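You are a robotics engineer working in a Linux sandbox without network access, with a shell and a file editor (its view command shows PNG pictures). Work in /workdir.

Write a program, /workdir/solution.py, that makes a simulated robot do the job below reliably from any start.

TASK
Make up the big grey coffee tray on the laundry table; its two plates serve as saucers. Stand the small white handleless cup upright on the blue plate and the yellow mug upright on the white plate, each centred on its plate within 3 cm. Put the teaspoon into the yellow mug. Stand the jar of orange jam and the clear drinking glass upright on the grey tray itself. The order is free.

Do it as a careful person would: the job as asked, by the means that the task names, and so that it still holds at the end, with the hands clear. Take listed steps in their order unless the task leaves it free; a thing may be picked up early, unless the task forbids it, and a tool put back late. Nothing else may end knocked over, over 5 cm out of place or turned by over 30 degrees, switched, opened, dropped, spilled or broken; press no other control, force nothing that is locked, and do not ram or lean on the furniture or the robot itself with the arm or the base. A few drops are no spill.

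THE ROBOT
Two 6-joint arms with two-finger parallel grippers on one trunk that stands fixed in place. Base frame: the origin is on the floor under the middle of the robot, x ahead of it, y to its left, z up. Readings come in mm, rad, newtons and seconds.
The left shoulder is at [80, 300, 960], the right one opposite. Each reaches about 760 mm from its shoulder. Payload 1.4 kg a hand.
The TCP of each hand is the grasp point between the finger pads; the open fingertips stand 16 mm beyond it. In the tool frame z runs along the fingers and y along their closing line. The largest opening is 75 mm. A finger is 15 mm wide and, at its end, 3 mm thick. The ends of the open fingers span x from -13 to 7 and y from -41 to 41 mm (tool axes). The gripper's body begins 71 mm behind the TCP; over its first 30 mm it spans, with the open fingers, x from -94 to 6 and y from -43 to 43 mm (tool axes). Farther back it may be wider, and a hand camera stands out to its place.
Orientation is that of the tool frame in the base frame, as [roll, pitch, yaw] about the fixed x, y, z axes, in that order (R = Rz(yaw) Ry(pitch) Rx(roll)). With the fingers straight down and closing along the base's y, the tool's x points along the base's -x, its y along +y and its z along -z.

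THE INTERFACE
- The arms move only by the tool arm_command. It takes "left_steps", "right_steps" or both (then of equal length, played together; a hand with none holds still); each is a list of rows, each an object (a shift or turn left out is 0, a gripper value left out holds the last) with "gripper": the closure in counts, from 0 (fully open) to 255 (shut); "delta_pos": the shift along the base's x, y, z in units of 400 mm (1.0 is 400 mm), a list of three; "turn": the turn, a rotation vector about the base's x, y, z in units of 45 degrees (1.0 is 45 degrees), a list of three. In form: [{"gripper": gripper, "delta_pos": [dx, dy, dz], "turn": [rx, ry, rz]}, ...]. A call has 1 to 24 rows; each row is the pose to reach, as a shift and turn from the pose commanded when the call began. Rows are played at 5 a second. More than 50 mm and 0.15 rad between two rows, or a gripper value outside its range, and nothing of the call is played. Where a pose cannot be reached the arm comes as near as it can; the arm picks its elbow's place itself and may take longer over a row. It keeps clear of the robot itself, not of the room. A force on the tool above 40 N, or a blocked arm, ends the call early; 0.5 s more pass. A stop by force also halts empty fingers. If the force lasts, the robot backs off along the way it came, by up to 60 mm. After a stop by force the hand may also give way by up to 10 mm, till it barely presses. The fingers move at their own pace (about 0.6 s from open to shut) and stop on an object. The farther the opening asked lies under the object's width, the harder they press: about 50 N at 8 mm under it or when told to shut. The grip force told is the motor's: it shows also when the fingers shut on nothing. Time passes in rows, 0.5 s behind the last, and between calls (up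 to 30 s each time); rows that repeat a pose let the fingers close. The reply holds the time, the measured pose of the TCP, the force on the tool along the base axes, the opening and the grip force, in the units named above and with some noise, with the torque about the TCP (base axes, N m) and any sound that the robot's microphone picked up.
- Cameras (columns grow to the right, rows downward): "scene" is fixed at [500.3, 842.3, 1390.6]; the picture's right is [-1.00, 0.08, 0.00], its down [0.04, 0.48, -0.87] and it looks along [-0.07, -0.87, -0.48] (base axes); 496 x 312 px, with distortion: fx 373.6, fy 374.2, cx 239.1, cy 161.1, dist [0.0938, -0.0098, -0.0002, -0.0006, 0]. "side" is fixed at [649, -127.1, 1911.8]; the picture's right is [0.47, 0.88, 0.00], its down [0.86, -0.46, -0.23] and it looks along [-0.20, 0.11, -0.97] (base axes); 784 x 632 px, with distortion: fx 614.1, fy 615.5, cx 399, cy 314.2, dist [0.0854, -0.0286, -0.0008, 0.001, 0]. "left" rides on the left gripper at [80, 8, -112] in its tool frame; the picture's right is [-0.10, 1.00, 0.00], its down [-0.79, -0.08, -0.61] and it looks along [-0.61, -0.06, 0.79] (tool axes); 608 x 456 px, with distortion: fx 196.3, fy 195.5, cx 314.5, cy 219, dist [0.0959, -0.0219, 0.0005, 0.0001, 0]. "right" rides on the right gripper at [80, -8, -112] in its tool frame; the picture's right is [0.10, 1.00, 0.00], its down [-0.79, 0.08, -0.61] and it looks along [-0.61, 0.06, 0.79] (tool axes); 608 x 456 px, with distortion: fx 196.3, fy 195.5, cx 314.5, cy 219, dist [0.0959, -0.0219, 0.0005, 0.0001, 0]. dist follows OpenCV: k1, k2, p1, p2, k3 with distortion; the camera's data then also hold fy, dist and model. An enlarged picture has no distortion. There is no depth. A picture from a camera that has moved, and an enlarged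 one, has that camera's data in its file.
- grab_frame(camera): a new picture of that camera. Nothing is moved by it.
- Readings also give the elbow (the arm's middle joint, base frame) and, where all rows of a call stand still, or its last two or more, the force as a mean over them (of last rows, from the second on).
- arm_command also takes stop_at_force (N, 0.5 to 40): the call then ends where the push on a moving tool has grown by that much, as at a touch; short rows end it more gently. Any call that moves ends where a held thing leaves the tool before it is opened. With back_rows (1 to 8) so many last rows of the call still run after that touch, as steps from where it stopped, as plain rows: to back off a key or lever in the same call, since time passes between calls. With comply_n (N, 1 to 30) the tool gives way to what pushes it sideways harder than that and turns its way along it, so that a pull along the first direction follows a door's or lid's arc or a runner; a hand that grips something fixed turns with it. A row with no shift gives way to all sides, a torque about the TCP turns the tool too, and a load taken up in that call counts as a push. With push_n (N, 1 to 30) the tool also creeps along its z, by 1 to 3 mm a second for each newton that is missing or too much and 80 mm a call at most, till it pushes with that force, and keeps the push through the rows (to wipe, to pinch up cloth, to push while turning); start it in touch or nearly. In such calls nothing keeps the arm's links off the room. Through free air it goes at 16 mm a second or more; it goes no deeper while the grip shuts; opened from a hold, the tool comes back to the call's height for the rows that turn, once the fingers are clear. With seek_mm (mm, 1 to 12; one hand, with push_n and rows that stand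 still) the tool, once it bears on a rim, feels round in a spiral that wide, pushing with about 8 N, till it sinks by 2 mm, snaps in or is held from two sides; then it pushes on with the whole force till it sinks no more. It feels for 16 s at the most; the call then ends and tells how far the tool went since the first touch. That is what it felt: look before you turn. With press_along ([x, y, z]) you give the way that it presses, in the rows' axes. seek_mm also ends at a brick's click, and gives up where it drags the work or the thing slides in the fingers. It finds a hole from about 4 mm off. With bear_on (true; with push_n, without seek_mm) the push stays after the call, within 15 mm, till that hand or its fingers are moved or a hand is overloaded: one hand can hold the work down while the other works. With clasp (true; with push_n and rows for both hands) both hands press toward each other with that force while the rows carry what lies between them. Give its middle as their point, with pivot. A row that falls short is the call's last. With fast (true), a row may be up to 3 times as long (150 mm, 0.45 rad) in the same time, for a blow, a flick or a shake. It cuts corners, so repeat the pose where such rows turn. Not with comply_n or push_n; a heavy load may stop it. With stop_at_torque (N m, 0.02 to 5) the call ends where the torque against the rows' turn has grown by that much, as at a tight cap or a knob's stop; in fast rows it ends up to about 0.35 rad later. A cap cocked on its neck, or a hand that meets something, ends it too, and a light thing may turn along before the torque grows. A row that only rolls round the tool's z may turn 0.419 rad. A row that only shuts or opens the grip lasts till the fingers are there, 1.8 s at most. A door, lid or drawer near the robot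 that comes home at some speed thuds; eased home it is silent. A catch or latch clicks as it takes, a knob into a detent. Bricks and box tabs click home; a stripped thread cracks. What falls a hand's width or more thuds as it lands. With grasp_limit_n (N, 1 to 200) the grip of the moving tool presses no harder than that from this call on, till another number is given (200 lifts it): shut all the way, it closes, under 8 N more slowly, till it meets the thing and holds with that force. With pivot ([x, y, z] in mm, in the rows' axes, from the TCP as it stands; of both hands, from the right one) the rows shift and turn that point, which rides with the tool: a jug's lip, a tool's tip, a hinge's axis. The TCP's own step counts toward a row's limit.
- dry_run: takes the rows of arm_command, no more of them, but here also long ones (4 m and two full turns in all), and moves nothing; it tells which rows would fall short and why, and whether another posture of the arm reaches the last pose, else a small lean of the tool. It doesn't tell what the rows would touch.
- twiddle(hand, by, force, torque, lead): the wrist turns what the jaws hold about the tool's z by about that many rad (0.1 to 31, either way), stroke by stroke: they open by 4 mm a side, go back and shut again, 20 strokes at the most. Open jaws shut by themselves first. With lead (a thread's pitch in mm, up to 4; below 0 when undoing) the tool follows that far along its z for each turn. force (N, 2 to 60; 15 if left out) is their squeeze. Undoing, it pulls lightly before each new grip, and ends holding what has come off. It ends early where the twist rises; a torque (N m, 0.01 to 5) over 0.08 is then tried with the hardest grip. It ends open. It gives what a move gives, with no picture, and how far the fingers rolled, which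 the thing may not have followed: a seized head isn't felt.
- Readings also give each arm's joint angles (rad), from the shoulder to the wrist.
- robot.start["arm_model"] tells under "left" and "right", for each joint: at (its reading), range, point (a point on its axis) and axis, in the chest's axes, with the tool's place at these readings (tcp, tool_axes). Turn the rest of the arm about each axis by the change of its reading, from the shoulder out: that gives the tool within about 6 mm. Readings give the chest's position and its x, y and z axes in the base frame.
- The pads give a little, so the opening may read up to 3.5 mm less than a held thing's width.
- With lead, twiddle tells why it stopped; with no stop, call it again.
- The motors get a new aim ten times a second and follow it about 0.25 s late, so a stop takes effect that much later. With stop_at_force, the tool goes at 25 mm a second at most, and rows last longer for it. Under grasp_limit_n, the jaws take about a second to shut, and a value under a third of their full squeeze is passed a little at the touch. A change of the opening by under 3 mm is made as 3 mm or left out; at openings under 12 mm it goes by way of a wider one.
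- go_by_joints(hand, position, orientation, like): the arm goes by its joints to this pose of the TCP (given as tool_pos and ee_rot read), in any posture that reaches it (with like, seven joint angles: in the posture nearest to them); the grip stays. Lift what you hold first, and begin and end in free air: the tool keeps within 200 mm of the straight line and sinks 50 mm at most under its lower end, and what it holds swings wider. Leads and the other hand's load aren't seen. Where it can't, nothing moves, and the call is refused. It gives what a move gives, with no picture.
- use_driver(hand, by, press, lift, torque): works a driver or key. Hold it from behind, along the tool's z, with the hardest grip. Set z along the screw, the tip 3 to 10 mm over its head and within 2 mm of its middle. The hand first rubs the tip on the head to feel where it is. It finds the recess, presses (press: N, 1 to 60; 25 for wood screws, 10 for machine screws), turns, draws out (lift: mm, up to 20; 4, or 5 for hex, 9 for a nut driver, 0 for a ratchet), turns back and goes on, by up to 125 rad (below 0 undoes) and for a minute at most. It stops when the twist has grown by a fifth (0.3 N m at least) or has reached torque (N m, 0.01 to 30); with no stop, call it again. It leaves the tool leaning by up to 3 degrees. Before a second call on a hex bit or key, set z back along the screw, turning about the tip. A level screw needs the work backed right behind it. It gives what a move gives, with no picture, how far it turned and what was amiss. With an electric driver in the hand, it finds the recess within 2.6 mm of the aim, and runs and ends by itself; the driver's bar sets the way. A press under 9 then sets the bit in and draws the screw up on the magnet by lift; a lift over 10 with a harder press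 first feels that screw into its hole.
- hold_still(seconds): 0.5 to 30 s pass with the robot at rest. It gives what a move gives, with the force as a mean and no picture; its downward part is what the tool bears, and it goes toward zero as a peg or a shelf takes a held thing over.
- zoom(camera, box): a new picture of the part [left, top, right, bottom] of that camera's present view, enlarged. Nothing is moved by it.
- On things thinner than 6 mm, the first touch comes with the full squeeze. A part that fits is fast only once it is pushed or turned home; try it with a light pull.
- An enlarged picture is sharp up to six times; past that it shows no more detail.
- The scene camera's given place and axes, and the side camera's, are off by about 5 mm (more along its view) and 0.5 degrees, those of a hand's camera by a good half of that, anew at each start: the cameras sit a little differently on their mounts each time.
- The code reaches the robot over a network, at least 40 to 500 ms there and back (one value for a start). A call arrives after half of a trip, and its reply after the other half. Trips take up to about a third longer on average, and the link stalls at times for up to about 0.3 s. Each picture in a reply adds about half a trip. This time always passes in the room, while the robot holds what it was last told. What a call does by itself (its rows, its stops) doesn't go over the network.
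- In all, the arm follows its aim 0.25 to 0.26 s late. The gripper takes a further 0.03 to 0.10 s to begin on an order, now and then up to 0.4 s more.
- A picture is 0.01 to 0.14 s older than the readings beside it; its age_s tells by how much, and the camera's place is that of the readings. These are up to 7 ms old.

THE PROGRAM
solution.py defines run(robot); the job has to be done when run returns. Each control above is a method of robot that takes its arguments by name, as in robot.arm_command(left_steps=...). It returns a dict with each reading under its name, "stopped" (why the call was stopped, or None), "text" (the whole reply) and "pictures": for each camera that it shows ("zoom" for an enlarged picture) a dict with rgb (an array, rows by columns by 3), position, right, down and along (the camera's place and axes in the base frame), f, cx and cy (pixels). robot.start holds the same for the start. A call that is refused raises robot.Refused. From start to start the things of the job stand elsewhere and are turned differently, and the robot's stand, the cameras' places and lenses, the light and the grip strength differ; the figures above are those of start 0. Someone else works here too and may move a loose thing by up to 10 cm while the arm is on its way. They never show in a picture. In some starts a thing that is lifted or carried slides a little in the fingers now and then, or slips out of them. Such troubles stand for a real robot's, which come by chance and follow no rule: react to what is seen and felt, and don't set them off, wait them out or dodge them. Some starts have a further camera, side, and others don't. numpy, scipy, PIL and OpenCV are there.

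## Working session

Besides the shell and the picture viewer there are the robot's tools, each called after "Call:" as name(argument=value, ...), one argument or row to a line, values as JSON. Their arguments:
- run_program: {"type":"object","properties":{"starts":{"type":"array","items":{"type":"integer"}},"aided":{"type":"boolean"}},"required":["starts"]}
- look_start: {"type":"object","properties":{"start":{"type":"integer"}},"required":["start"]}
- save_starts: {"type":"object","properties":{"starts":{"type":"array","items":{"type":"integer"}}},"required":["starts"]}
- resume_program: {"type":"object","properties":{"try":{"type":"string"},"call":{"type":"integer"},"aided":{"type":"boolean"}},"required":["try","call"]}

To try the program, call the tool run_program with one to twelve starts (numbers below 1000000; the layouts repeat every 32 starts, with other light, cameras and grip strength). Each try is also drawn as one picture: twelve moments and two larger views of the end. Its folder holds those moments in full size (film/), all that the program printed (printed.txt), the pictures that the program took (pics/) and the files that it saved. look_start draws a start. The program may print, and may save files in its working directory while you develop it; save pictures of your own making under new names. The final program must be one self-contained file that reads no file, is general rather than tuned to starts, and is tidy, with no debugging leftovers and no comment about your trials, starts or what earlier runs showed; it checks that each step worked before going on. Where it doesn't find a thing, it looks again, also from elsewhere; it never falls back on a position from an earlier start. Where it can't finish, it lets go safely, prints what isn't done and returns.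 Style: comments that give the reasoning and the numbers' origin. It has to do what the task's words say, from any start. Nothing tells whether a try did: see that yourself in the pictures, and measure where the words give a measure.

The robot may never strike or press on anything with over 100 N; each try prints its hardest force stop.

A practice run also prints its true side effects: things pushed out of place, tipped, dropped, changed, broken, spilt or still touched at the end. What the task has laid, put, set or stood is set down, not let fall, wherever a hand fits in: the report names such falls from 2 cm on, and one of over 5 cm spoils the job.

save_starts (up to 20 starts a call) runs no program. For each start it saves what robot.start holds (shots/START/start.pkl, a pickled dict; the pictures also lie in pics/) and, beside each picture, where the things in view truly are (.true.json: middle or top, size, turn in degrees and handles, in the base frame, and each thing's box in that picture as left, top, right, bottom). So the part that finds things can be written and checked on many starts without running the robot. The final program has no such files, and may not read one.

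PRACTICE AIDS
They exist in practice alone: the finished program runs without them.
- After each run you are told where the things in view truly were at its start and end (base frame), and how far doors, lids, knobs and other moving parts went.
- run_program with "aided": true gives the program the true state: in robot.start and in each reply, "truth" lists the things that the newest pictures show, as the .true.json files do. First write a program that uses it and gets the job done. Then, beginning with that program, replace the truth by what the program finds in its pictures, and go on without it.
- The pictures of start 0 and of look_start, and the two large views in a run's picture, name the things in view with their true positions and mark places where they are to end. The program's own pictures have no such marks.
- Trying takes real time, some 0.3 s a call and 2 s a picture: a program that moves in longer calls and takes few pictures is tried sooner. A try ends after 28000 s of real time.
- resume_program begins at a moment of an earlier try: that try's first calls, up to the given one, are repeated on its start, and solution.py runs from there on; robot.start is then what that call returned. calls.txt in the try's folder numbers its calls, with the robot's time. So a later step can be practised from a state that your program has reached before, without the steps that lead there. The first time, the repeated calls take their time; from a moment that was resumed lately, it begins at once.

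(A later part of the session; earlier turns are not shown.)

```bash
cd /workdir && cat src/g_job.py
```

```text
# ------------------------------------------------------------------------------------------------ the job

# The spoon follows the mug at once: it has to leave the tray's front before the jar and the glass stand
# there, and without the cup the hand has more room to dip it.
GOALS = {'mug': 'white plate', 'spoon': 'mug', 'cup': 'blue plate', 'jar': 'tray', 'glass': 'tray'}
TRIES = 5
# Poses to overlook the table from: heading (degrees inward), reach, height and tilt. The first is where an
# idle arm waits, out of the other's way; the others look more steeply, inward and outward.
LOOKOUTS = (6, 200, 1150, 42), (28, 300, 1130, 30), (-20, 300, 1130, 30)


class Job:
    def __init__(self, robot):
        self.robot, self.world = robot, World(robot)
        self.things, self.arms = self.world.things, self.world.arms
        self.busy = None       # the arm that is out over the table
        self.origin = None     # the tool's pose and the surface's height where the held thing was taken
        self.stood = set()     # the vessels that were set down; one that merely fell into place is set down anew

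    def held(self):
        return next((thing for thing in self.things.values() if thing.arm), None)

    # ---- getting about and looking

    def travel(self, arm, goal, higher=0.0):
        """Takes an arm to a true pose, or by a raised shoulder that many mm over it, round all that is known."""
        if self.busy not in (None, arm):
            self.park(self.busy)
        self.busy = arm
        joints = arm.joints_for(goal) + SHOULDER_UP * higher / norm(place_of(goal) - arm_root(arm.side))
        arm.follow(route(self.world, arm, joints), 22 if self.held() else 40)

    def park(self, arm, lookout=LOOKOUTS[0]):
        self.travel(arm, arm.lookout(*lookout))
        self.busy = None

    def wake(self, arm):
        """Lifts a hand off the table, where it may stand between things, and checks its camera by its fingers."""
        x, y, _ = place_of(arm.pose())
        heading = heading_of((x, y, 0) - arm_root(arm.side))
        # Straight up, until the fingers are over all things; up there the wrist reaches only tilted outward.
        arm.straight(shift(x, y, TABLE + 180) @ pointing(heading, 30 * DEG) @ spin(Z, heading), 35)
        self.park(arm)
        views = self.world.take(arm.name, transform(arm.pose(), box((-40, 14), (-45, 45), (-35, 20))))
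        self.world.fit(views, [arm.fingers], final=True)

    def overview(self):
        """Checks the whole table with the hands clear, and from elsewhere too as long as something is missing."""
        self.world.survey()
        for lookout in LOOKOUTS[1:]:
            if any(thing.missing() for thing in self.things.values()) or not set(self.arms) <= set(self.world.aligned):
                for arm in self.arms.values():
                    self.park(arm, lookout)
                self.world.survey()
                for arm in self.arms.values():
                    self.park(arm)

    def sight(self, arm, *things):
        self.world.look(arm, *things)
        for thing in things:
            if thing.lost:
                raise Trouble('the %s is not seen where it should be' % thing.name)

    # ---- places and grips

    def tray_spot(self, thing, near, ignore=()):
        """A free place on the tray's floor, near that point if there is a choice."""
        tray = self.things['tray']
        inside = vectors(*grid(*(np.arange(-half, half + 1, 5) for half in Tray.FLAT)), 0)
        places = transform(tray.pose(), inside)[:, :2]
        room = (Tray.FLAT - np.abs(inside[:, :2])).min(1) - thing.shape.radius
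        taken = list(obstacles(self.world, [thing, *ignore]))
        if thing.name == 'jar' and not self.is_done('glass'):      # the nearest place is left to the glass
            taken.append((self.tray_spot(self.things['glass'], near, [thing]), SHAPES['glass'].radius, np.inf))
        for middle, radius, top in taken:
            gap = norm(places - middle[:2], axis=1) - radius - thing.shape.radius
            room = np.minimum(room, gap if top < TABLE + 40 else gap / 2)      # fingers must fit beside tall things
        return np.r_[places[np.argmax(np.minimum(room, 20) - 0.03 * norm(places - near[:2], axis=1))], TRAY_FLOOR]

    def spot(self, thing, goal, arm):
        """Where the thing is to stand on a plate or the tray; on its way by the tray, where both arms reach."""
        if goal.name != 'tray':
            return np.r_[goal.place()[:2], PLATE_WELL]
        return self.tray_spot(thing, arm_root(arm.side if GOALS[thing.name] == 'tray' else 0))

    def plan(self, thing):
        """The arm, the grip and the goal for a thing: its own goal or, if no grip suits that, the tray."""
        arms = [arm for arm in self.arms.values() if arm.name in self.world.aligned]
        for goal in (self.things[GOALS[thing.name]], self.things['tray']):
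            plans = {arm: plan_spoon(self.world, arm, goal) if thing.name == 'spoon'
                     else plan_vessel(self.world, arm, thing, self.spot(thing, goal, arm)) for arm in arms}
            arm = max(arms, key=lambda arm: plans[arm][1], default=None)
            if arm and plans[arm][1] > 0:
                return arm, plans[arm][0], goal
        raise Trouble('no grip on the %s is within reach' % thing.name)

    # ---- the steps

    def approach(self, thing):
        """Brings an open hand over the thing, and follows it if it is moved meanwhile."""
        for _ in range(4):
            arm, grip, goal = self.plan(thing)
            planned_at = thing.pose()
            arm.grip(OPENING[thing.name])
            # The first look is from over the tallest thing, in case one of them stands in the way by now.
            for higher in (max(TABLE + 150 - raised(grip, HOVER, thing.way_in())[Z, 3], 10), 0):
                self.travel(arm, raised(thing.moved_since(planned_at) @ grip, HOVER, thing.way_in()), higher)
                self.sight(arm, thing)
                if norm(thing.place() - place_of(planned_at)) > 12:
                    break
            else:
                return arm, thing.moved_since(planned_at) @ grip, goal
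        raise Trouble('the %s keeps moving' % thing.name)

    def take(self, thing):
        """Grips and lifts the thing, and gives the goal that this grip suits."""
        arm, grip, goal = self.approach(thing)
        planned_at = thing.pose()
        if thing.name == 'spoon':
            arm.touch_down(grip)
        else:
            arm.descend(grip, thing.way_in())
        self.sight(arm, thing)
        miss = place_of(inv(arm.pose()) @ thing.moved_since(planned_at) @ grip)
        TRACE('miss', miss)
        if norm(miss) > 10:
            raise Trouble('the fingers did not get round the %s' % thing.name)
        self.origin = arm.pose(), thing.hull()[:, Z].min()
        self.stood.discard(thing.name)
        thing.put(inv(arm.pose()) @ thing.pose(), SLIDE, arm)
        arm.grip(0)
        TRACE('width', thing.name, arm.opening)
        self.feel_load(thing)
        arm.rise(25)
        self.feel_load(thing)
        return goal

    @staticmethod
    def holds(thing):
        """Empty fingers shut to nothing; a wall or the handle holds them 1.5 to 9 mm apart, the lid 60 mm."""
        low, high = (50, 66) if thing.name == 'jar' else (0.7, 16)
        return thing.arm is not None and low < thing.arm.opening < high

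    def feel_load(self, thing):
        if not self.holds(thing):
            raise Trouble('the fingers do not hold the %s' % thing.name)

    def watch_load(self, thing, *others):
        """Measures how the held thing lies in the fingers now."""
        self.feel_load(thing)
        thing.put(thing.local(), SLIDE, thing.arm)
        thing.lost = False
        self.sight(thing.arm, thing, *others)

    def stand(self, thing, goal):
        """Stands the held vessel upright on a plate or the tray."""
        arm = thing.arm
        spot = self.spot(thing, goal, arm)
        for _ in range(4):
            put, quality = plan_put(self.world, arm, thing, spot)
            TRACE('put', spot, quality)
            if quality <= 0:
                raise Trouble('held like this, the %s does not get to its place' % thing.name)
            self.travel(arm, raised(put, PUT_HOVER))
            self.watch_load(thing, *[goal] * (goal.name != 'tray'))
            spot = self.spot(thing, goal, arm)
            if norm(thing.place()[:2] - spot[:2]) < 20 and thing.tilt() < 8 * DEG:
                break
        else:
            raise Trouble('the %s does not come over its place' % thing.name)
        arm.touch_down(levelled(shift(*spot - thing.place()) @ thing.pose(), spot[Z]) @ inv(thing.local()))
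        self.watch_load(thing)
        TRACE('stands', thing.place() - spot)
        if thing.hull()[:, Z].min() - spot[Z] > 6 or thing.tilt() > 10 * DEG:
            raise Trouble('the %s does not come to stand' % thing.name)
        rest = levelled(thing.pose(), spot[Z])
        arm.grip(FULL_OPENING if thing.name == 'jar' else LETTING_GO)
        thing.rest(rest)
        self.stood.add(thing.name)
        arm.rise(HOVER)
        self.sight(arm, thing)

    def dip(self, spoon, mug):
        """Stands the held spoon in the mug, bowl down, and lets it lean on the rim."""
        def aim():
            return mug.moved_since(mug_at) @ standing @ inv(spoon.local())

        def tip():
            return transform(spoon.pose(), Spoon.SPINE)[-1] - mug.place()

        arm = spoon.arm
        for _ in range(4):
            dip, quality = plan_dip(self.world, arm, spoon.local())
            TRACE('dip', quality, (dip @ spoon.local())[:3, X], dip[:3, Z])
            if quality <= 0:
                raise Trouble('held like this, the spoon does not get into the mug')
            mug_at, standing = mug.pose(), dip @ spoon.local()
            self.travel(arm, raised(dip, DIP_HOVER))
            self.watch_load(spoon, mug)
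            if norm(place_of(aim() - arm.pose())[:2]) < 20 and norm(turn_between(arm.pose(), aim())) < 8 * DEG:
                break
        else:
            raise Trouble('the spoon does not come over the mug')
        arm.descend(raised(aim(), 70))
        self.watch_load(spoon, mug)
        TRACE('tip', tip())
        if norm(tip()[:2]) > 25:       # the mouth is 33 mm in radius
            raise Trouble('the spoon misses the mug')
        if not arm.descend(raised(aim(), 2), within=4):
            raise Trouble('the spoon does not go down into the mug')
        self.feel_load(spoon)
        TRACE('tip', tip())
        rest = spoon.pose()
        arm.grip(LETTING_GO)
        spoon.put(rest, SLIDE)
        arm.straight(raised(arm.pose() @ shift(z=-45), 25))      # back off the handle
        self.travel(arm, arm.pose(), 70)
        self.sight(arm, mug, spoon)

    def lay(self, spoon):
        """Lays the held spoon where it is easy to take."""
        put, quality = plan_lay(self.world, spoon.arm, self.origin[0])
        if quality <= 0:
            raise Trouble('held like this, the spoon does not get onto the tray')
        self.origin = put, TRAY_FLOOR
        self.clear_hands()
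        self.overview()

    def move(self, thing):
        """Brings a thing to its goal; if that fails with the thing still in the fingers, it is tried once more."""
        goal = self.take(thing)
        if (thing.name, goal.name) == ('spoon', 'tray'):
            self.lay(thing)
            return
        self.watch_load(thing)
        deliver = self.dip if goal.name == 'mug' else self.stand
        if not self.attempt(deliver, thing, goal):
            self.feel_load(thing)
            thing.arm.rise(DIP_HOVER if thing.name == 'spoon' else PUT_HOVER)
            deliver(thing, goal)

    def put_back(self, thing):
        """Sets the held thing down where it came from, with the hand as it was then."""
        arm, (grip, surface) = thing.arm, self.origin
        arm.rise(PUT_HOVER)
        lowest = transform(grip @ thing.local(), thing.shape.surface())[:, Z].min()
        put = raised(grip, max(surface - lowest, 0))
        self.travel(arm, raised(put, PUT_HOVER))
        arm.touch_down(put)

    def put_down(self, thing):
        """Lowers the held thing where it is, onto whatever is there."""
        thing.arm.touch_down(raised(thing.arm.pose(), TABLE - thing.hull()[:, Z].min()))

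    def clear_hands(self):
        """Lets go of what is still held, once it rests on something, and takes the hand out of the way."""
        thing = self.held()
        if thing:
            for lower in (self.put_back, self.put_back, self.put_down):
                if not self.holds(thing) or self.attempt(lower, thing):
                    break
            thing.arm.grip(OPENING[thing.name])
            thing.rest(levelled(thing.pose(), TABLE))
            thing.lost = True
        if self.busy:
            self.busy.rise(np.clip(TABLE + 130 - self.busy.pose()[Z, 3], 0, HOVER))
            self.park(self.busy)

    # ---- the whole

    def attempt(self, step, *arguments, times=1):
        """Runs a step, again if need be, and tells whether it went through."""
        for _ in range(times):
            try:
                step(*arguments)
                return True
            except (Trouble, self.robot.Refused) as trouble:
                print('Trouble:', trouble)
                TRACE('TROUBLE', trouble)
        return False

    def is_done(self, name):
        thing, goal = self.things[name], self.things[GOALS[name]]
        if thing.missing() or goal.missing() or thing.arm:
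            return False
        off_centre = norm(thing.place()[:2] - goal.place()[:2])
        if name == 'spoon':
            return thing.leans() and off_centre < goal.shape.radius
        if name not in self.stood or thing.tilt() > 5 * DEG:
            return False
        if goal.name == 'tray':
            return self.world.ground(thing.place()[None])[0] == TRAY_FLOOR
        # 30 mm are allowed. With its handle counted in, the mug's middle lies 20 mm off its axis; both have to do.
        middle = place_of(thing.pose() @ shift(20 * (name == 'mug')))
        return off_centre < 20 and norm(middle[:2] - goal.place()[:2]) < 28

    def next_thing(self, tries):
        for name, goal in GOALS.items():
            found = not (self.things[name].missing() or self.things[goal].missing())
            if found and tries[name] < TRIES and not self.is_done(name):
                return self.things[name]
        return None

    def do(self):
        """Works on until a look at the whole table, with the hands clear, shows nothing left that could be tried."""
        tries = dict.fromkeys(GOALS, 0)
        for arm in self.arms.values():
            self.attempt(self.wake, arm, times=3)
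        while True:
            self.attempt(self.clear_hands, times=3)
            self.attempt(self.overview, times=2)
            if self.held() or not self.next_thing(tries):
                break
            while thing := self.next_thing(tries):
                tries[thing.name] += 1
                if not self.attempt(self.move, thing):
                    break
        left = ['the %s (%s)' % item for item in GOALS.items() if not self.is_done(item[0])]
        print('Not done: ' + ', '.join(left) if left else 'The tray is made up.')


def run(robot):
    Job(robot).do()
```

```bash
cd /workdir && head -60 runs/023_start100/printed.txt; head -70 runs/023_start100/calls.txt | cut -c1-220
```

```text
Trouble: held like this, the mug does not get to its place
Trouble: held like this, the mug does not get to its place
Trouble: the left arm stopped: stopped in row 4 (left hand): the held thing left the tool; the commanded pose is now the measured one
The tray is made up.
1 2.0 s arm_command
2 4.5 s arm_command
3 4.6 s zoom
4 6.8 s arm_command
5 8.8 s arm_command
6 8.9 s zoom
7 9.2 s grab_frame
8 9.4 s grab_frame
9 9.6 s grab_frame
10 9.8 s grab_frame
11 15.2 s zoom
12 15.4 s zoom
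13 15.6 s zoom
14 15.8 s zoom
15 16.0 s zoom
16 16.3 s zoom
17 16.4 s zoom
18 16.7 s zoom
19 16.9 s zoom
20 17.2 s zoom
21 33.4 s arm_command
22 36.2 s arm_command
23 36.4 s grab_frame
24 37.9 s arm_command
25 38.0 s grab_frame
26 38.4 s zoom
27 38.6 s zoom
28 38.8 s zoom
29 39.0 s zoom
30 39.2 s grab_frame
31 46.2 s arm_command
32 47.5 s arm_command
33 47.6 s grab_frame
34 48.0 s zoom
35 48.2 s zoom
36 48.4 s zoom
37 48.6 s zoom
38 48.8 s grab_frame
39 55.1 s arm_command
40 56.7 s arm_command
41 58.2 s arm_command
42 58.4 s grab_frame
43 58.7 s zoom
44 59.0 s zoom
45 59.2 s zoom
46 59.5 s zoom
47 59.7 s grab_frame
48 67.3 s arm_command
49 69.2 s arm_command
50 70.4 s arm_command
51 73.3 s arm_command
52 73.4 s grab_frame
53 73.6 s grab_frame
54 73.8 s grab_frame
55 74.0 s grab_frame
56 74.2 s zoom
57 74.4 s zoom
58 74.6 s zoom
59 74.9 s zoom
60 75.1 s zoom
61 75.3 s zoom
62 75.5 s zoom
63 75.7 s zoom
64 75.9 s zoom
65 76.1 s zoom
66 92.0 s arm_command
67 94.8 s arm_command
68 94.9 s grab_frame
69 96.6 s arm_command
70 96.7 s grab_frame
```

```bash
cd /workdir && cat src/f_plan.py
```

```text
# ----------------------------------------------------------------------------------------------- planning

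SHOULDER_UP = np.array([0, -1, 0, 0, 0, 0])
# A wall or the spoon's handle gets some 20 mm of play on either side; the jar's lid leaves 8 mm.
OPENING = {'mug': 44.0, 'cup': 44.0, 'glass': 44.0, 'spoon': 44.0, 'jar': FULL_OPENING}
LETTING_GO = 30.0
# Heights over a pose from which it is approached: the fingers clear a rim by 20 mm, a load clears
# a plate's rim by as much, and the spoon's tip the mug's.
HOVER, PUT_HOVER, DIP_HOVER = 45.0, 35.0, 95.0
MARGIN = 20.0        # the joints' friction puts a moving tool up to 10 mm off its way


def obstacles(world, ignore):
    """The things at rest as upright cylinders: middle, radius and top."""
    for thing in world.known():
        if thing.arm or thing.name == 'tray':
            continue
        if thing.name == 'mug':
            yield from ((point, 10, point[Z] + 8) for point in transform(thing.pose(), Mug.HANDLE[::2]))
        if thing in ignore:
            continue
        if thing.name == 'spoon':
            yield from ((point, 10, point[Z]) for point in transform(thing.pose(), Spoon.SPINE[::3]))
        else:       # one that lies takes a row of them
            axis = box([0], [0], np.linspace(0, thing.shape.height, int(1 + 3.5 * np.sin(thing.tilt()))))
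            top = thing.hull()[:, Z].max()
            yield from ((point, thing.shape.radius, top) for point in transform(thing.pose(), axis))


def gap_to(out, up):
    """Distance to a solid from how far out of its side and over its top a point is; negative inside."""
    return np.where((out > 0) & (up > 0), np.hypot(out, up), np.maximum(out, up))


def clearance(world, poses, points, ignore=()):
    """For each tool pose: the least distance of these tool points from the table and what is on it."""
    points = transform(poses, points)
    x, y, z = np.moveaxis(points.astype(np.float32), -1, 0)
    gaps = z - TABLE
    for middle, radius, top in obstacles(world, ignore):
        gaps = np.minimum(gaps, gap_to(np.hypot(x - float(middle[X]), y - float(middle[Y])) - radius, z - float(top)))
    tray = world.things['tray']
    if tray.anchor is not None:
        gaps = np.minimum(gaps, gap_to(np.abs(world.beyond_tray(points) - 10) - 10, z - TABLE - Tray.height))
        # The back of the table is crowded: socks and a box beside the work, appliances behind the tray.
        back, left = x - tray.place()[X], y - tray.place()[Y]
        gaps = np.minimum(gaps, gap_to(np.maximum(100 - back, np.minimum(left + 245, 505 - left)), z - TABLE - 50))
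        gaps = np.minimum(gaps, gap_to(240 - back, z - TABLE - 200))
    return gaps.min(-1)


def shoulder_raise(world, arm, joints, points):
    """For each of the joint readings: how far the shoulder has to rise for these tool points to be clear."""
    raise_by, tight = np.zeros(len(joints)), np.arange(len(joints))
    while len(tight) and raise_by.max() < 0.8:
        poses = arm.pose(joints[tight] + raise_by[tight, None] * SHOULDER_UP)
        tight = tight[np.concatenate([clearance(world, part, points) for part in chunks(poses, 100)]) < MARGIN]
        raise_by[tight] += 0.01
    return raise_by


def low_way(world, arm, path, points, load):
    """Bends a path inward or outward so that a load that slipped would not fall far, onto a rim or off the table."""
    lanes = np.arange(-160, 161, 20)
    poses = arm.pose(path)
    outward = spin(Z, heading_of(place_of(poses) - arm_root(arm.side)))[:, :3, X]
    joints = arm.joints_for(np.concatenate([raised(poses, lane, outward.T) for lane in lanes]))
    cells = vectors(*grid(lanes / 20, range(len(path))))
    usable = (joint_room(joints) > 0.05) | (cells[:, 0] == 0)
    joints, cells = joints[usable], cells[usable]
    spots = transform(arm.pose(joints + shoulder_raise(world, arm, joints, points)[:, None] * SHOULDER_UP), load)
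    fall, middles = spots[..., Z].min(1) - TABLE, spots.mean(1, keepdims=True)
    uneven = np.ptp(world.ground(middles + 1.4 * (spots - middles)), axis=1)
    near_edge = np.maximum(world.things['tray'].place()[X] - 110 - middles[:, 0, X], 0)
    risk = 1 + (fall / 40)**2 + (uneven / 20)**2 + (near_edge / 30)**2
    costs = (cdist(cells, cells, 'chebyshev') == 1) * (cdist(joints, joints) + 1e-6) * (risk + risk[:, None])
    first, last = np.flatnonzero(cells[:, 0] == 0)[[0, -1]]
    onward, way = dijkstra(costs, indices=last, return_predecessors=True)[1], [first]
    while way[-1] != last:
        way.append(onward[way[-1]])
    return joints[way]


def route(world, arm, goal):
    """Joint readings from here to the goal's, with the shoulder raised as far as hand and load need to pass.

    Blending the joints keeps within their ranges, and raising the shoulder is always within reach.
    """
    path, points = np.linspace(arm.joints, goal, int(norm(goal - arm.joints) / 0.05) + 2), arm.hand()
    for thing in world.known():
        if thing.arm is arm:
            load = transform(thing.local(), thing.shape.bulk())
            points = np.vstack([points, load])
            path = low_way(world, arm, path, points[::2], load)
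    # Rise early and sink late, since the arm cuts corners.
    steps = np.abs(np.arange(len(path)) - np.arange(len(path))[:, None])
    raise_by = np.maximum(shoulder_raise(world, arm, path, points) - 0.04 * np.maximum(steps - 1, 0), 0).max(1)
    return np.vstack([path + raise_by[:, None] * SHOULDER_UP, goal])


def merit(world, arm, poses, hovers, points, ignore=()):
    """How well the arm can come to each pose from its hover: 1 with room to spare, under 0 not at all."""
    result = np.minimum(np.minimum(joint_room(arm.joints_for(poses)), joint_room(arm.joints_for(hovers))) / 0.2, 1)
    for able in chunks(np.flatnonzero(result > 0), 100):
        room = np.minimum(*(clearance(world, ends[able], points, ignore) for ends in (poses, hovers)))
        result[able] = np.minimum(result[able], room / MARGIN)
    return result


def wrist_strain(arm, poses):
    """How far the wrist is swung and rolled from its middle."""
    return norm(arm.joints_for(poses)[..., 4:] - (np.pi / 2, 0), axis=-1)


def vessel_grips(shape, side, tilt, heading):
    """Tool poses in a vessel's frame. The vessels are wider than the hand opens, so it pinches their wall
    from above, with the vessel to one side of it; the jar it takes across the lid."""
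    finger = transform(pointing(0, tilt), FINGER)
    lowest = finger[..., Z].min(-1)
    if isinstance(shape, Jar):
        bite, radius, lean = 19, 0, 0          # down to the neck under the lid
    else:
        # A flat finger lies in the round wall as a chord, which grows too long when it is deep and tilted.
        bite = np.interp(tilt, np.array([35, 60]) * DEG, (25, 17))
        radius, lean = shape.radius - shape.wall / 2, shape.flare
    along = np.where(finger[..., Z] < (lowest + bite)[..., None], finger[..., X], np.nan)
    middle = 0.5 * (np.nanmean(along, -1) + 0.5 * (np.nanmin(along, -1) + np.nanmax(along, -1)))
    return (spin(Z, heading) @ shift(0, -side * radius, shape.height) @ spin(X, side * lean)
            @ shift(-middle, 0, -lowest - bite) @ pointing(0, tilt))


def plan_vessel(world, arm, thing, spot):
    """The best tool pose in which to take a vessel that is to stand on the spot, and its merit."""
    headings = np.arange(0, 360, 8) * DEG
    # Tilted backward, a finger's broad side would lie in a wall; the lid allows that, and a fallen jar may need it.
    side, tilt, heading = grid((1, -1), np.arange(-45 if thing.name == 'jar' else 0, 61, 5) * DEG, headings)
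    grips, hand = vessel_grips(thing.shape, side, tilt, heading), arm.hand(OPENING[thing.name])[::2]
    takes, puts = thing.pose() @ grips, shift(*spot) @ grips
    take = merit(world, arm, takes, raised(takes, HOVER, thing.way_in()), hand, [thing])
    put = merit(world, arm, puts, raised(puts, PUT_HOVER), hand, [thing])
    both = np.minimum(take, np.repeat(put.reshape(-1, len(headings)).max(1), len(headings)))   # any heading will do
    # A tilt of 25 degrees gives a deep bite, enough reach, and keeps the hand's camera over the other things.
    score = both * np.exp(-0.17 * wrist_strain(arm, takes) - 0.7 * np.abs(tilt - 25 * DEG))
    best = np.argmax(np.where(both > 0, score, both))
    TRACE('plan', arm.name, thing.name, side[best], round(tilt[best] / DEG), round(heading[best] / DEG), take[best], both[best])
    return takes[best], min(score[best], both[best])


def plan_put(world, arm, thing, spot):
    """The best tool pose that stands the held vessel upright on the spot, and its merit."""
    poses = shift(*spot) @ spin(Z, np.arange(0, 360, 4) * DEG) @ inv(thing.local())
    put = merit(world, arm, poses, raised(poses, PUT_HOVER), arm.hand(OPENING[thing.name])[::2])
    best = np.argmax(np.where(put > 0, put * (1 - 0.15 * wrist_strain(arm, poses)), put))
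    return poses[best], put[best]


def plan_dip(world, arm, spoon_in_hand, coarse=1):
    """The best tool pose that stands a spoon, held so, bowl down in the mug, and its merit."""
    mug = world.things['mug']
    toward, roll, lean = grid(np.arange(0, 360, 10 * coarse) * DEG, np.arange(0, 360, 10 * coarse) * DEG,
                              np.arange(4, 29, 4 * coarse) * DEG)
    # The part inside the mug is centred in its mouth, a little to the bowl's favour as that is wider.
    poses = spoon_in_mug(mug, toward, lean, roll, -28 * np.tan(lean)) @ inv(spoon_in_hand)
    hand = arm.hand(20)
    hand = hand[norm(hand, axis=1) > 40][::3]       # the fingertips have to come close to the rim
    dip = merit(world, arm, poses, raised(poses, DIP_HOVER), hand, [world.things['spoon']])
    score = np.where(dip > 0, dip * (1 - 1.5 * lean**2), dip)
    best = score.argmax()
    return poses[best], score[best]


def plan_lay(world, arm, grip):
    """The best tool pose, leaning like this grip, that lays the spoon along the tray's front, and its merit.

    There its handle points toward one of the arms, and that arm can take it in a way that suits the mug.
    """
    hand = arm.hand(OPENING['spoon'])
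    rests = shift(*world.things['tray'].place()[:2], TRAY_FLOOR) @ shift(-120) @ spin(Z, np.array([90, -90]) * DEG)
    poses = rests @ inv(levelled(grip, transform(grip, FINGER)[:, Z].min())) @ grip
    lay = merit(world, arm, poses, raised(poses, PUT_HOVER), hand[hand[:, Z] < -20][::2], [world.things['spoon']])
    return poses[lay.argmax()], lay.max()


def plan_spoon(world, arm, goal):
    """The best tool pose in which to take the spoon's handle by its edges, fingertips on the surface, and its merit.

    If it is only to be fetched out of a corner, any part of the handle will do, and close to either finger.
    """
    spoon, hand, direct = world.things['spoon'], arm.hand(OPENING['spoon']), goal.name == 'mug'
    tilts, askews = np.arange(-50, 47, 8) * DEG, np.arange(-40, 41, 8) * DEG      # the fingers turn it into line
    end_on, tilt, along, aside, askew = grid((0, np.pi), tilts, [0] if direct else (-23, 0, 24, 46),
                                             [0] if direct else (-12, 0, 12), askews)
    lowest = transform(pointing(0, tilt), FINGER)[..., Z].min(-1)
    grips = spin(Z, end_on) @ shift(0, 0, -lowest) @ pointing(0, tilt)
    tip_middle = transform(grips, np.array([[0, 0, FINGERTIP - 3]]))[:, 0]
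    handle = spoon.pose() @ Spoon.GRIP @ shift(along)
    under_handle = levelled(handle, np.maximum(world.ground(place_of(handle)), handle[:, Z, 3] - 5))
    in_line = under_handle @ spin(Z, askew) @ shift(0, aside)
    takes, turned = in_line @ shift(-tip_middle[:, X]) @ grips, in_line @ inv(under_handle) @ spoon.pose()
    hovers, tips = raised(takes, HOVER), hand[hand[:, Z] > 10]
    take = merit(world, arm, takes, hovers, hand[hand[:, Z] < -20][::2], [spoon])
    take = np.minimum(take, clearance(world, hovers, tips, [spoon]) / 10)
    for group in np.arange(len(take)).reshape(2 * len(tilts), -1):
        if take[group].max() > 0:
            grip, held = takes[group[0]], inv(takes[group[0]]) @ turned[group[0]]
            onward = plan_dip(world, arm, held, 2) if direct else plan_lay(world, arm, grip)
            take[group] = np.minimum(take[group], onward[1])
    # Rims in the way of fingertips or turning spoon make a poor grip, only good enough to fetch it out of there.
    low = np.concatenate([transform(takes, tips), transform(turned, spoon.shape.surface())], 1)
    buried = np.maximum(world.ground(low) - low[..., Z], 0).max(1)
    take = np.minimum(take, 1 - buried / 6 if direct else np.exp(-buried / 6))
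    score = take * np.exp(-2 * np.abs(askew) - 0.1 * np.abs(tilt) - np.hypot(along / 100, aside / 25))
    best = np.argmax(np.where(take > 0, score, take))
    TRACE('plan', arm.name, 'spoon', goal.name, round(end_on[best] / DEG), round(tilt[best] / DEG), round(askew[best] / DEG), along[best], aside[best], take[best], buried[best])
    return takes[best], score[best]
```

```bash
cd /workdir && cat sp.sh; ls runs/023_start100 | head -30; cat src/z_dev.py
```

```text
#!/bin/bash
# spoon story of a run
python3 - "$@" <<'PY'
import sys,re
d,th=sys.argv[1],(sys.argv[2] if len(sys.argv)>2 else 'spoon')
on=False
for l in open('runs/'+d+'/trace.txt').read().split('\n'):
    if l.startswith('DROP') or 'TROUBLE' in l: on=True
    if not on: continue
    if l.startswith('look#'):
        p=[x for x in l.split(': ',1)[1].split('; ') if x.startswith(th)]
        if p: print(l.split(':')[0],p[0][:90])
    elif re.match('plan .* '+th,l) and float(l.split()[-2])>0 or l.startswith(('DROP','TROUBLE','miss','touch','width')): print('   ',l[:110])
PY
calls.txt
film
film.png
ov00_0.jpg
ov00_1.jpg
ov00_10.jpg
ov00_11.jpg
ov00_12.jpg
ov00_13.jpg
ov00_2.jpg
ov00_3.jpg
ov00_4.jpg
ov00_5.jpg
ov00_6.jpg
ov00_7.jpg
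ov00_8.jpg
ov00_9.jpg
ov01_0.jpg
ov02_0.jpg
ov02_1.jpg
ov02_2.jpg
ov02_3.jpg
ov02_4.jpg
ov03_0.jpg
ov03_1.jpg
ov03_2.jpg
ov03_3.jpg
ov03_4.jpg
ov04_0.jpg
ov04_1.jpg


# ======================= development only =======================
import pickle as _pk, traceback as _tb, time as _tm
_LOG, _TRUTH, _N, _SNAPS, _PICS, _C = [], {}, [0], [], [], [0]
_NAMES = {'small cup': 'cup', 'mug': 'mug', 'apricot jam jar': 'jar', 'drinking glass': 'glass', 'teaspoon': 'spoon'}
_SAVE = True
_HIDE = []


def _draw(w, v):
    im = v.image.clip(0, 255).astype(np.uint8).copy()
    for t in w.known():
        P = t.shape.outline(place_of(inv(t.pose()) @ v.eye)[None])[0][0]
        Q = transform(inv(v.eye) @ t.pose(), P); u = v.project(Q)[Q[:, 2] > 30]; f = v.free(t)[v.lookup(u)]
        for a in u[f > 0]:
            cv2.circle(im, (int(a[0] * 16), int(a[1] * 16)), 20, (255, 0, 0) if t.lost else (0, 255, 0) if t.arm else (255, 0, 255), -1, cv2.LINE_AA, 4)
    return im


def _state_line(w, views, only=None):
    out = []
    for t in w.known():
        if only and t.name not in only: continue
        m = w.match(views, t); s = '%s %s%s' % (t.name.split()[0], '-' if m is None else '%.2f' % m, '!LOST' if t.lost else '')
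        if t.name in _TRUTH and m is not None:
            c = transform(t.pose(), np.array([[0, 0, t.shape.height / 2]]))[0]
            if t.name == 'mug': c = c + 19.5 * t.pose()[:3, 0]
            s += str((c - _TRUTH[t.name]['centre']).round().astype(int).tolist()).replace(' ', '')
        if t.arm:
            L = t.local()
            s += ' HELD tilt %.1f(%s)' % (np.arccos(min(1, t.pose()[2, 2])) / DEG, _TRUTH.get(t.name, {}).get('tilt'))
            s += ' x%s z%s' % (L[:3, 0].round(2).tolist(), L[:3, 2].round(2).tolist()) if t.name == 'spoon' else ''
            s += ' at %s' % L[:3, 3].round().tolist()
        if m is not None or t.lost: out.append(s)
    return '; '.join(out)


def TRACE(tag, *a):
    if tag == 'look':
        w, views, arm = a
        if _SAVE:
            for i, v in enumerate(views[:14 if arm is None else 6]):
                cv2.imwrite('ov%02d_%d.jpg' % (_N[0], i), _draw(w, v)[..., ::-1], [cv2.IMWRITE_JPEG_QUALITY, 80])
        _LOG.append('look#%d %s n=%d: %s' % (_N[0], arm and arm.name, len(views), _state_line(w, views))); _N[0] += 1
    else:
        _LOG.append(tag + ' ' + ' '.join(str(np.round(x, 2)) if isinstance(x, (float, np.floating, np.ndarray)) else str(x) for x in a))


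def _snap(w, kind, args):
    st = w.state
    _SNAPS.append(dict(n=_N[0], kind=kind, args=args, pic=len(_PICS), state=(st.mean.copy(), st.prior.copy(), st.cov.astype(np.float64)),
                       things={n: (t.anchor, t.arm and t.arm.name, t.lost) for n, t in w.things.items()},
                       arms={n: (a.joints, a.opening, a.read) for n, a in w.arms.items()}, aligned=list(w.aligned), truth=dict(_TRUTH)))


def _hook(name):
    old = getattr(World, name)

    def new(w, *a, **k):
        _snap(w, name, ([x.name for x in a], k))
        r = old(w, *a, **k)
        _SNAPS[-1]['truth'], _SNAPS[-1]['end'] = dict(_TRUTH), len(_PICS)
        return r
    setattr(World, name, new)


class _Rec:
    def __init__(s, r):
        s._r, s.start, s.Refused = r, dict(r.start), r.Refused
        s.start['pictures'] = {n: p for n, p in r.start['pictures'].items() if n not in _HIDE}

    def __getattr__(s, n):
        def f(**k):
            r = getattr(s._r, n)(**k); _C[0] += 1
            for p in (r.get('pictures') or {}).values():
                _PICS.append((n, k, {a: b for a, b in p.items() if a != 'rgb'}))
            for t in r.get('truth') or []:
                if t['name'] in _NAMES and 'centre' in t: _TRUTH[_NAMES[t['name']]] = t
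            if n == 'arm_command':
                h = 'left' if 'left_steps' in k else 'right'; st = k[h + '_steps']
                _LOG.append('  c%d t%.0f %s rows%d %s pos%s F%s w%.1f g%.0f %s %s' % (_C[0], r['clock'], h[0], len(st), 'G%d' % st[-1]['gripper'] if 'gripper' in st[-1] else np.round(np.array(st[-1]['delta_pos']) * 400, 1).tolist(), r[h + '_tool_pos'], r[h + '_contact_force'], r[h + '_grip_width'], r[h + '_grasp_force'], r['stopped'] or '', ' | '.join(l for l in r['text'].split('\n') if 'reach' in l or 'sound' in l or 'heard' in l)))
            return r
        return f


import os as _os
_DROP = {}      # name -> how many carries of it are to be cut short
_RNG = np.random.default_rng()
_travel = Job.travel


def _travel_with_drop(job, arm, goal, higher=0.0):
    t = job.held()
    if t is None or not _DROP.get(t.name) or norm(place_of(goal - arm.pose())) < 60:
        return _travel(job, arm, goal, higher)
    _DROP[t.name] -= 1
    play = arm.play

    def cut(poses):
        k = int(_RNG.integers(2, len(poses)))
        origin = arm.read
        rows = [{'delta_pos': ((place_of(p) - place_of(origin)) / 400).tolist(), 'turn': (turn_between(origin, p) / (45 * DEG)).tolist()} for p in poses[:k + 2]]
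        if len(rows) > 24:
            play(poses[:k - 20]); origin = poses[k - 21]
            rows = [{'delta_pos': ((place_of(p) - place_of(origin)) / 400).tolist(), 'turn': (turn_between(origin, p) / (45 * DEG)).tolist()} for p in poses[k - 20:k + 2]]
        rows[-3]['gripper'] = int(255 * (1 - min(arm.opening + 9, 75) / 75))
        arm.command(rows)
        _LOG.append('DROP %s row %d/%d at %s low %.0f' % (t.name, k, len(poses), (t.place() - job.things['tray'].place()).round(), t.hull()[:, Z].min() - TABLE))
        arm.grip(0)
        raise Trouble('induced drop')
    arm.play = cut
    try:
        _travel(job, arm, goal, higher)
    finally:
        del arm.play


Job.travel = _travel_with_drop
_run = run


def run(robot):
    t0 = _tm.process_time()
    _hook('look'); _hook('survey')
    try:
        _run(_Rec(robot))
    except Exception:
        _LOG.append(_tb.format_exc()); print(_tb.format_exc()[-400:])
    _LOG.append('cpu %.0f s, calls %d' % (_tm.process_time() - t0, _C[0]))
    open('trace.txt', 'w').write('\n'.join(_LOG) + '\n')
    start = dict(robot.start); start['pictures'] = {n: {a: b for a, b in p.items() if a != 'rgb'} for n, p in start['pictures'].items()}
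    _pk.dump((start, _SNAPS, _PICS), open('snaps.pkl', 'wb'))
```

```bash
cd /workdir && head -40 runs/023_start100/trace.txt | cut -c1-330
```

```text
  c1 t2 r rows7 [-0.5, 1.9, 156.5] pos[345.8, -508.5, 1036.5] F[-2.2, 0.3, -2.8] w75.0 g0  
  c2 t4 r rows9 [-88.0, 229.0, 114.3] pos[262.6, -282.3, 1155.8] F[-0.1, -2.6, -4.2] w75.0 g0  
  c4 t7 l rows7 [-0.8, -0.7, 152.7] pos[373.3, 407.0, 1037.0] F[2.6, 2.3, 0.7] w75.0 g0  
  c5 t9 l rows7 [-115.5, -127.5, 113.8] pos[261.3, 279.5, 1153.1] F[-0.3, 2.9, -2.1] w75.0 g0  
best_of ['1.08', '1.08', '1.08', '1.08', '0.54']
best_of ['1.05', '1.05', '1.05']
best_of ['0.86', '0.86', '0.86']
best_of ['1.06', '1.06', '1.06']
best_of ['1.00', '0.54', '0.64']
best_of ['1.01', '0.36', '0.38']
best_of ['0.95', '0.64', '0.55']
best_of ['1.25', '0.31', '0.34']
best_of ['1.11', '0.96', '0.78']
look#0 None n=14: blue 0.90; white 1.19; tray 0.93; mug 1.02[0,0,0]; jar 1.01[0,-1,2]; cup 0.94[0,-1,0]; glass 1.26[-1,-2,-1]; spoon 1.11[0,-1,0]
plan right mug 1 0 0 -1.24 -1.24
plan left mug 1 50 216 0.87 0.87
  c21 t33 l rows1 G105 pos[261.0, 279.4, 1154.4] F[0.3, 1.0, -1.1] w44.0 g0  
  c22 t36 l rows11 [311.8, 37.7, -156.8] pos[567.3, 315.5, 1000.0] F[-10.9, -4.1, -4.4] w44.0 g0  
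look#1 left n=1: blue 0.92; white 1.27; tray 0.64; mug 0.90[1,-1,0]; cup 0.96[1,-1,0]; glass 0.80[0,-1,0]; spoon 1.41[1,-1,0]
  c24 t38 l rows3 [13.1, 4.3, -21.3] pos[582.4, 320.3, 980.0] F[-4.5, -1.3, -0.4] w44.0 g0  
best_of ['0.81', '0.81', '0.81', '0.81']
look#2 left n=5: blue 0.89; white 1.19; tray 0.66; mug 0.83[0,-1,0]; cup 0.97[2,-1,0]; glass 0.85[0,-1,0]; spoon 1.09[1,0,0]
  c31 t46 l rows5 [-3.0, -0.3, -31.7] pos[581.3, 320.7, 942.9] F[4.9, 1.5, 1.2] w44.0 g0  
  c32 t48 l rows3 [-2.0, -0.7, -8.6] pos[579.8, 319.8, 935.1] F[6.9, 2.7, 2.0] w44.0 g0  
best_of ['0.81', '0.81', '0.81', '0.82']
look#3 left n=5: blue 0.89; white 1.17; tray 0.67; mug 0.89[1,-2,0]; cup 0.97[2,-1,1]; glass 0.92[0,-1,0]; spoon 0.92[1,0,0]
miss [ 0.03  0.63 -1.7 ]
  c39 t55 l rows1 G255 pos[579.9, 320.4, 934.4] F[6.1, 2.4, 1.8] w7.2 g58  
width mug 7.2
  c40 t57 l rows5 [-0.5, -0.4, 25.2] pos[570.8, 318.7, 946.4] F[-3.7, -2.2, -4.8] w7.2 g58  
  c41 t58 l rows4 [8.6, 1.2, 13.1] pos[581.2, 320.0, 963.4] F[5.6, 1.4, -0.9] w12.5 g0  
best_of ['0.90', '0.91', '0.91', '0.91']
best_of ['0.37', '1.05']
look#4 left n=5: blue 0.87; white 1.24; tray 0.76; mug 1.04[-7,-1,1] HELD tilt 7.7(8) at [52.0, 34.0, 70.0]; jar 0.89[0,-2,2]; cup 0.96[2,-1,1]; glass 1.14[0,-2,0]; spoon 1.10[2,-1,0]
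put [630.91  44.46 868.5 ] -1.25
TROUBLE held like this, the mug does not get to its place
  c48 t67 l rows6 [-0.2, -0.5, 35.1] pos[579.7, 321.0, 999.3] F[-7.0, -2.4, -5.2] w4.5 g58  
put [630.91  44.46 868.5 ] -1.25
TROUBLE held like this, the mug does not get to its place
  c49 t69 l rows6 [0.1, -0.7, 35.0] pos[586.5, 321.8, 1035.5] F[0.6, 0.4, -0.1] w0.0 g44 stopped in row 4 (left hand): the held thing left the tool; the commanded pose is now the measured one 
```

```bash
cd /workdir && cat t_plan.py; cat src/e_arm.py; sed -n 40,75p runs/023_start100/trace.txt | cut -c1-260
```

```text
from off import *
def job_of(w):
    j=S.Job.__new__(S.Job); j.robot=None; j.world=w; j.things,j.arms=w.things,w.arms; j.busy=None; j.origin=None; j.stood=set(); return j
if __name__=='__main__':
  for a in sys.argv[1:]:
    d,n,name=a.split(':'); w,views,s=load('runs/'+d,int(n)); redo(w,s); S._LOG.clear()
    j=job_of(w); th=w.things[name]
    print(a,'place',th.place().round(),'axis',th.pose()[:3,2].round(2),'lost',th.lost)
    t=time.process_time()
    try:
        arm,grip,goal=j.plan(th); print(arm.name,goal.name,place_of(grip).round(),grip[:3,2].round(2))
    except S.Trouble as e: print('T',e)
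    print('%.1fs'%(time.process_time()-t),S._LOG)


# ------------------------------------------------------------------------------------------------- moving

class Arm:
    """One arm: its readings, the estimate of their errors, and moves given as true poses."""
    # Errors that explain the hand cameras' true poses to about 1 mm: a zero for each joint, and a shift and
    # a lean of the arm's root. The means are the arm's sag. What is left over changes from place to place.
    ERROR_MEAN = np.array([0, 1.2, 0, 0, 0, 0, 0, 0, 0, 0, -0.85, 0]) * DEG
    ERROR_SPREAD = np.r_[np.array([1.2, 1.5, 1.2, 3, 3, 3]) * DEG, spread(12, (1, 1, 0.1))]
    LEFT_OVER = spread(1.5, 0.3)

    def __init__(self, robot, name, state):
        self.robot, self.name, self.state = robot, name, state
        self.side = 1 if name == 'left' else -1
        self.errors = state.add(self.ERROR_SPREAD, self.ERROR_MEAN)
        self.left_over = state.add(self.LEFT_OVER)
        self.joints = None
        self.note(robot.start)
        self.camera = Piece(state)
        self.camera.put(inv(self.read) @ camera_pose(robot.start['pictures'][name]), spread(3, 0.3), self)
        self.fingers = Thing(state, 'fingers', Fingers())
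        self.fingers.put(np.eye(4), spread(0.3, 0.1), self)

    def note(self, reply):
        """Takes over the readings of a reply."""
        joints = np.delete(reply[self.name + '_joint angles'], 2)
        if self.joints is not None:
            self.state.forget(self.left_over, self.LEFT_OVER, np.exp(-norm(joints - self.joints) / 0.5))
        self.joints, self.opening = joints, reply[self.name + '_grip_width']
        self.read = frame(reply[self.name + '_tool_pos'],
                          Rotation.from_euler('xyz', reply[self.name + '_ee_rot']).as_rotvec())

    def slots(self):
        return np.r_[self.errors, self.left_over]

    def corrections(self):
        errors, root = self.state.mean[self.errors], shift(*arm_root(self.side))
        return (errors[:6], root @ frame(errors[6:9], errors[9:]) @ inv(root),
                frame(*self.state.mean[self.left_over].reshape(2, 3)))

    def pose(self, joints=None):
        """The tool's true pose, at present or at other joint readings."""
        zeros, root, left_over = self.corrections()
        return root @ forward((self.joints if joints is None else joints) + zeros, self.side)[-1] @ left_over

    def joints_for(self, poses):
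        """The joint readings at which the tool truly has these poses."""
        zeros, root, left_over = self.corrections()
        return inverse(inv(root) @ poses @ inv(left_over), self.side) - zeros

    def parts(self, from_own_camera):
        """Convex parts of the arm, as points, that may hide something from a camera."""
        hand = fingers(self.opening) + PALM + ([] if from_own_camera else CAMERA_BRACKET)
        pose = self.pose()
        parts = [transform(pose, part) for part in hand]
        if not from_own_camera:
            knots, girth = [place_of(f) for f in forward(self.joints, self.side)[:4]], box(*[(-45, 45)] * 3)
            parts += [np.vstack([p + girth for p in np.linspace(a, b, 5)]) for a, b in zip(knots, knots[1:])]
        return parts

    def command(self, rows):
        reply = self.robot.arm_command(**{self.name + '_steps': rows})
        self.note(reply)
        if reply['stopped']:
            raise Trouble('the %s arm stopped: %s' % (self.name, reply['stopped']))

    def play(self, poses):
        """Plays poses, given as they would read, as rows.

        Rows count from the pose last commanded. Reckoning them from the pose last read instead carries the
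        joints' sag along, so the readings end near the poses asked for.
        """
        origin = self.read
        for first in range(0, len(poses), 24):
            batch = poses[first:first + 24]
            self.command([{'delta_pos': ((place_of(pose) - place_of(origin)) / 400).tolist(),
                           'turn': (turn_between(origin, pose) / (45 * DEG)).tolist()} for pose in batch])
            origin = batch[-1]

    def follow(self, joint_path, step):
        """Passes through these joint readings with rows of at most step mm, easing in and out."""
        knots = np.concatenate([[self.read], forward(np.array(joint_path), self.side)[-1]])
        rows_needed = np.maximum(norm(np.diff(place_of(knots), axis=0), axis=1),
                                 300 * norm(turn_between(knots[:-1], knots[1:]), axis=1)) / step
        marks = np.r_[0, np.cumsum(rows_needed + 1e-6)]
        count = int(marks[-1] + 2.6)
        pace = np.minimum(1, np.minimum(np.arange(count), np.arange(count)[::-1]) * 0.5 + 0.35)
        along = np.interp(np.cumsum(pace) / pace.sum() * marks[-1], marks, np.arange(len(knots)))
        index = np.minimum(along.astype(int), len(knots) - 2)
        self.play([blend(knots[i], knots[i + 1], at - i) for i, at in zip(index, along)])

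    def straight(self, goal, step=12):
        """Moves the tool on a straight line to a true pose."""
        start = self.pose()
        self.follow(self.joints_for(np.array([blend(start, goal, s) for s in (0.25, 0.5, 0.75, 1)])), step)

    def height_over(self, goal, up=UP):
        return place_of(self.pose() - goal) @ up

    def descend(self, goal, up=UP, within=2.0):
        """Comes down to a true pose, or in from that side, in shrinking moves, and tells whether it got there.

        The joints' friction puts the tool some 10 mm off whenever it turns back, but hardly while it goes on.
        """
        for _ in range(7):
            left = self.height_over(goal, up)
            if left < within:
                break
            self.straight(raised(goal, 0 if left < 9 else 4 if left < 22 else 14, up), 10)
        return self.height_over(goal, up) < within + 2

    def rise(self, height):
        """Goes straight up; a new load first sags the soft joints by up to 25 mm, which is made up for."""
        goal = raised(self.pose(), height)
        for _ in range(3):
            if self.height_over(goal) < -8:
                self.straight(goal, 10)

    def touch_down(self, goal):
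        """Comes down to where a surface is expected, and on until the tool sinks no more.

        The joints are too soft for a touch to show in the force, and their friction can swallow one push,
        so it takes two pushes in vain to tell a touch; while still high, four. Heights are known to 7 mm.
        """
        self.descend(raised(goal, 4))
        in_vain = 0
        for _ in range(8):
            before = self.height_over(goal)
            self.straight(raised(goal, before - 5), 4)
            in_vain = in_vain + 1 if before - self.height_over(goal) < 1.5 else 0
            if in_vain >= (2 if self.height_over(goal) < 4 else 4) or self.height_over(goal) < -7:
                break
        if in_vain > 2:       # or the fingers would drag along what they press on
            self.straight(raised(self.pose(), 5 * (in_vain - 2)), 4)
        TRACE('touch', self.height_over(goal), in_vain)

    def grip(self, opening):
        self.command([{'gripper': int(round(255 * (1 - opening / FULL_OPENING)))}])

    def hand(self, opening=None):
        """Points all over the hand, in the tool's frame."""
        return np.vstack(fingers(self.opening if opening is None else opening) + PALM + CAMERA_BRACKET)

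    def lookout(self, heading, reach, height, tilt):
        """A pose high over the table's edge from which the camera overlooks the table; heading is inward."""
        turn = -self.side * heading * DEG
        return shift(*arm_root(self.side)[:2], height) @ spin(Z, turn) @ shift(reach) @ pointing(0, tilt * DEG)
  c49 t69 l rows6 [0.1, -0.7, 35.0] pos[586.5, 321.8, 1035.5] F[0.6, 0.4, -0.1] w0.0 g44 stopped in row 4 (left hand): the held thing left the tool; the commanded pose is now the measured one 
TROUBLE the left arm stopped: stopped in row 4 (left hand): the held thing left the tool; the commanded pose is now the measured one
  c50 t70 l rows1 G105 pos[586.5, 321.6, 1035.5] F[-0.4, 0.0, -0.5] w43.8 g0  
  c51 t73 l rows11 [-325.1, -43.2, 107.1] pos[263.9, 279.7, 1145.2] F[0.6, 1.0, 3.4] w43.8 g0  
best_of ['1.10', '0.42', '1.05', '1.10', '1.10', '1.10', '0.41', '0.31', '0.34']
look#5 None n=14: blue 0.91; white 1.21; tray 0.94; mug 1.10[0,1,0]; jar 0.99[0,-2,2]; cup 0.93[2,0,1]; glass 1.19[0,-1,0]; spoon 1.13[2,-1,0]
plan right mug 1 0 0 -1.24 -1.24
plan left mug 1 50 224 0.92 0.92
  c66 t92 l rows1 G105 pos[263.6, 279.3, 1144.8] F[0.8, 1.3, 1.5] w43.8 g0  
  c67 t95 l rows10 [272.5, 8.1, -136.9] pos[529.5, 285.2, 1007.4] F[-8.4, -3.0, -3.2] w43.8 g0  
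look#6 left n=1: blue 0.96; white 1.28; tray 0.61; mug 0.88[0,0,0]; jar 1.21[0,-1,2]; cup 0.94[2,0,1]; glass 0.64[0,-1,0]; spoon 1.26[2,-1,0]
  c69 t97 l rows3 [8.2, 2.5, -25.4] pos[540.7, 288.3, 981.7] F[-8.8, -4.3, -4.1] w43.8 g0  
look#7 left n=5: blue 0.76; white 1.27; mug 1.03[0,0,0]; jar 0.91[0,-1,2]; cup 0.84[2,0,1]; glass 1.03[0,-1,0]; spoon 0.96[1,-1,0]
  c76 t101 l rows5 [-3.4, 0.0, -31.0] pos[538.6, 288.8, 949.2] F[4.6, 0.7, 1.4] w43.8 g0  
  c77 t102 l rows3 [-1.1, -0.6, -8.6] pos[538.7, 288.4, 943.9] F[2.3, 0.9, 2.2] w43.8 g0  
  c78 t103 l rows3 [-1.2, -0.2, -7.3] pos[536.3, 288.0, 934.3] F[-2.4, -0.9, 0.2] w43.8 g0  
look#8 left n=1: mug 0.88[0,0,0]; jar 1.16[0,-1,2]; spoon 0.86[1,-1,0]
miss [-2.57  1.22 -1.27]
  c80 t105 l rows1 G255 pos[536.2, 289.2, 934.5] F[-0.4, -0.6, 0.1] w7.4 g58  
width mug 7.4
  c81 t106 l rows5 [0.1, 0.3, 24.7] pos[529.4, 288.9, 949.1] F[-2.8, -1.1, -3.2] w7.4 g59  
  c82 t108 l rows3 [6.9, 0.6, 10.1] pos[533.0, 289.7, 952.4] F[-5.5, -2.0, -4.4] w7.4 g58  
look#9 left n=1: blue 0.94; white 1.26; mug 1.00[0,-1,1] HELD tilt 1.7(2) at [55.0, 34.0, 49.0]; jar 1.45[0,-1,2]; cup 0.91[2,-1,1]; spoon 1.04[1,-1,0]
put [630.79  45.1  868.5 ] 1.0
  c84 t114 l rows22 [86.2, -265.3, 18.0] pos[620.3, 26.9, 974.9] F[-3.5, 1.8, -2.5] w6.7 g58  
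best_of ['1.09', '1.09', '1.07']
look#10 left n=5: blue 0.92; white 1.08; tray 0.79; mug 1.09[-1,0,2] HELD tilt 4.1(4) at [52.0, 32.0, 55.0]; cup 0.93[2,0,1]; glass 1.34[0,-1,0]; spoon 1.01[1,0,0]
  c91 t119 l rows4 [-2.1, -5.3, -20.3] pos[619.9, 21.6, 954.6] F[-1.7, 0.9, -2.3] w6.7 g58  
  c92 t120 l rows3 [-1.9, 0.5, -10.0] pos[621.8, 21.6, 940.6] F[6.7, -2.3, 0.4] w6.7 g58  
  c93 t122 l rows4 [-3.9, 0.6, -4.3] pos[620.3, 23.2, 938.8] F[6.4, -2.4, 0.4] w6.7 g58  
  c94 t123 l rows4 [-2.4, -0.9, -5.1] pos[620.0, 23.0, 939.0] F[12.0, -5.3, 2.5] w6.7 g58  
  c95 t125 l rows3 [-2.1, -0.7, -4.0] pos[617.1, 23.0, 938.4] F[-1.0, 2.2, -1.0] w6.7 g59  
touch 2.53 2
look#11 left n=1: blue 0.92; white 0.93; mug 0.88[-1,-1,1] HELD tilt 0.7(1) at [51.0, 32.0, 56.0]; cup 0.92[2,0,1]
stands [1.03 0.8  2.08]
  c97 t126 l rows1 G153 pos[618.0, 21.4, 938.7] F[5.3, -1.0, 1.1] w29.8 g0  
```

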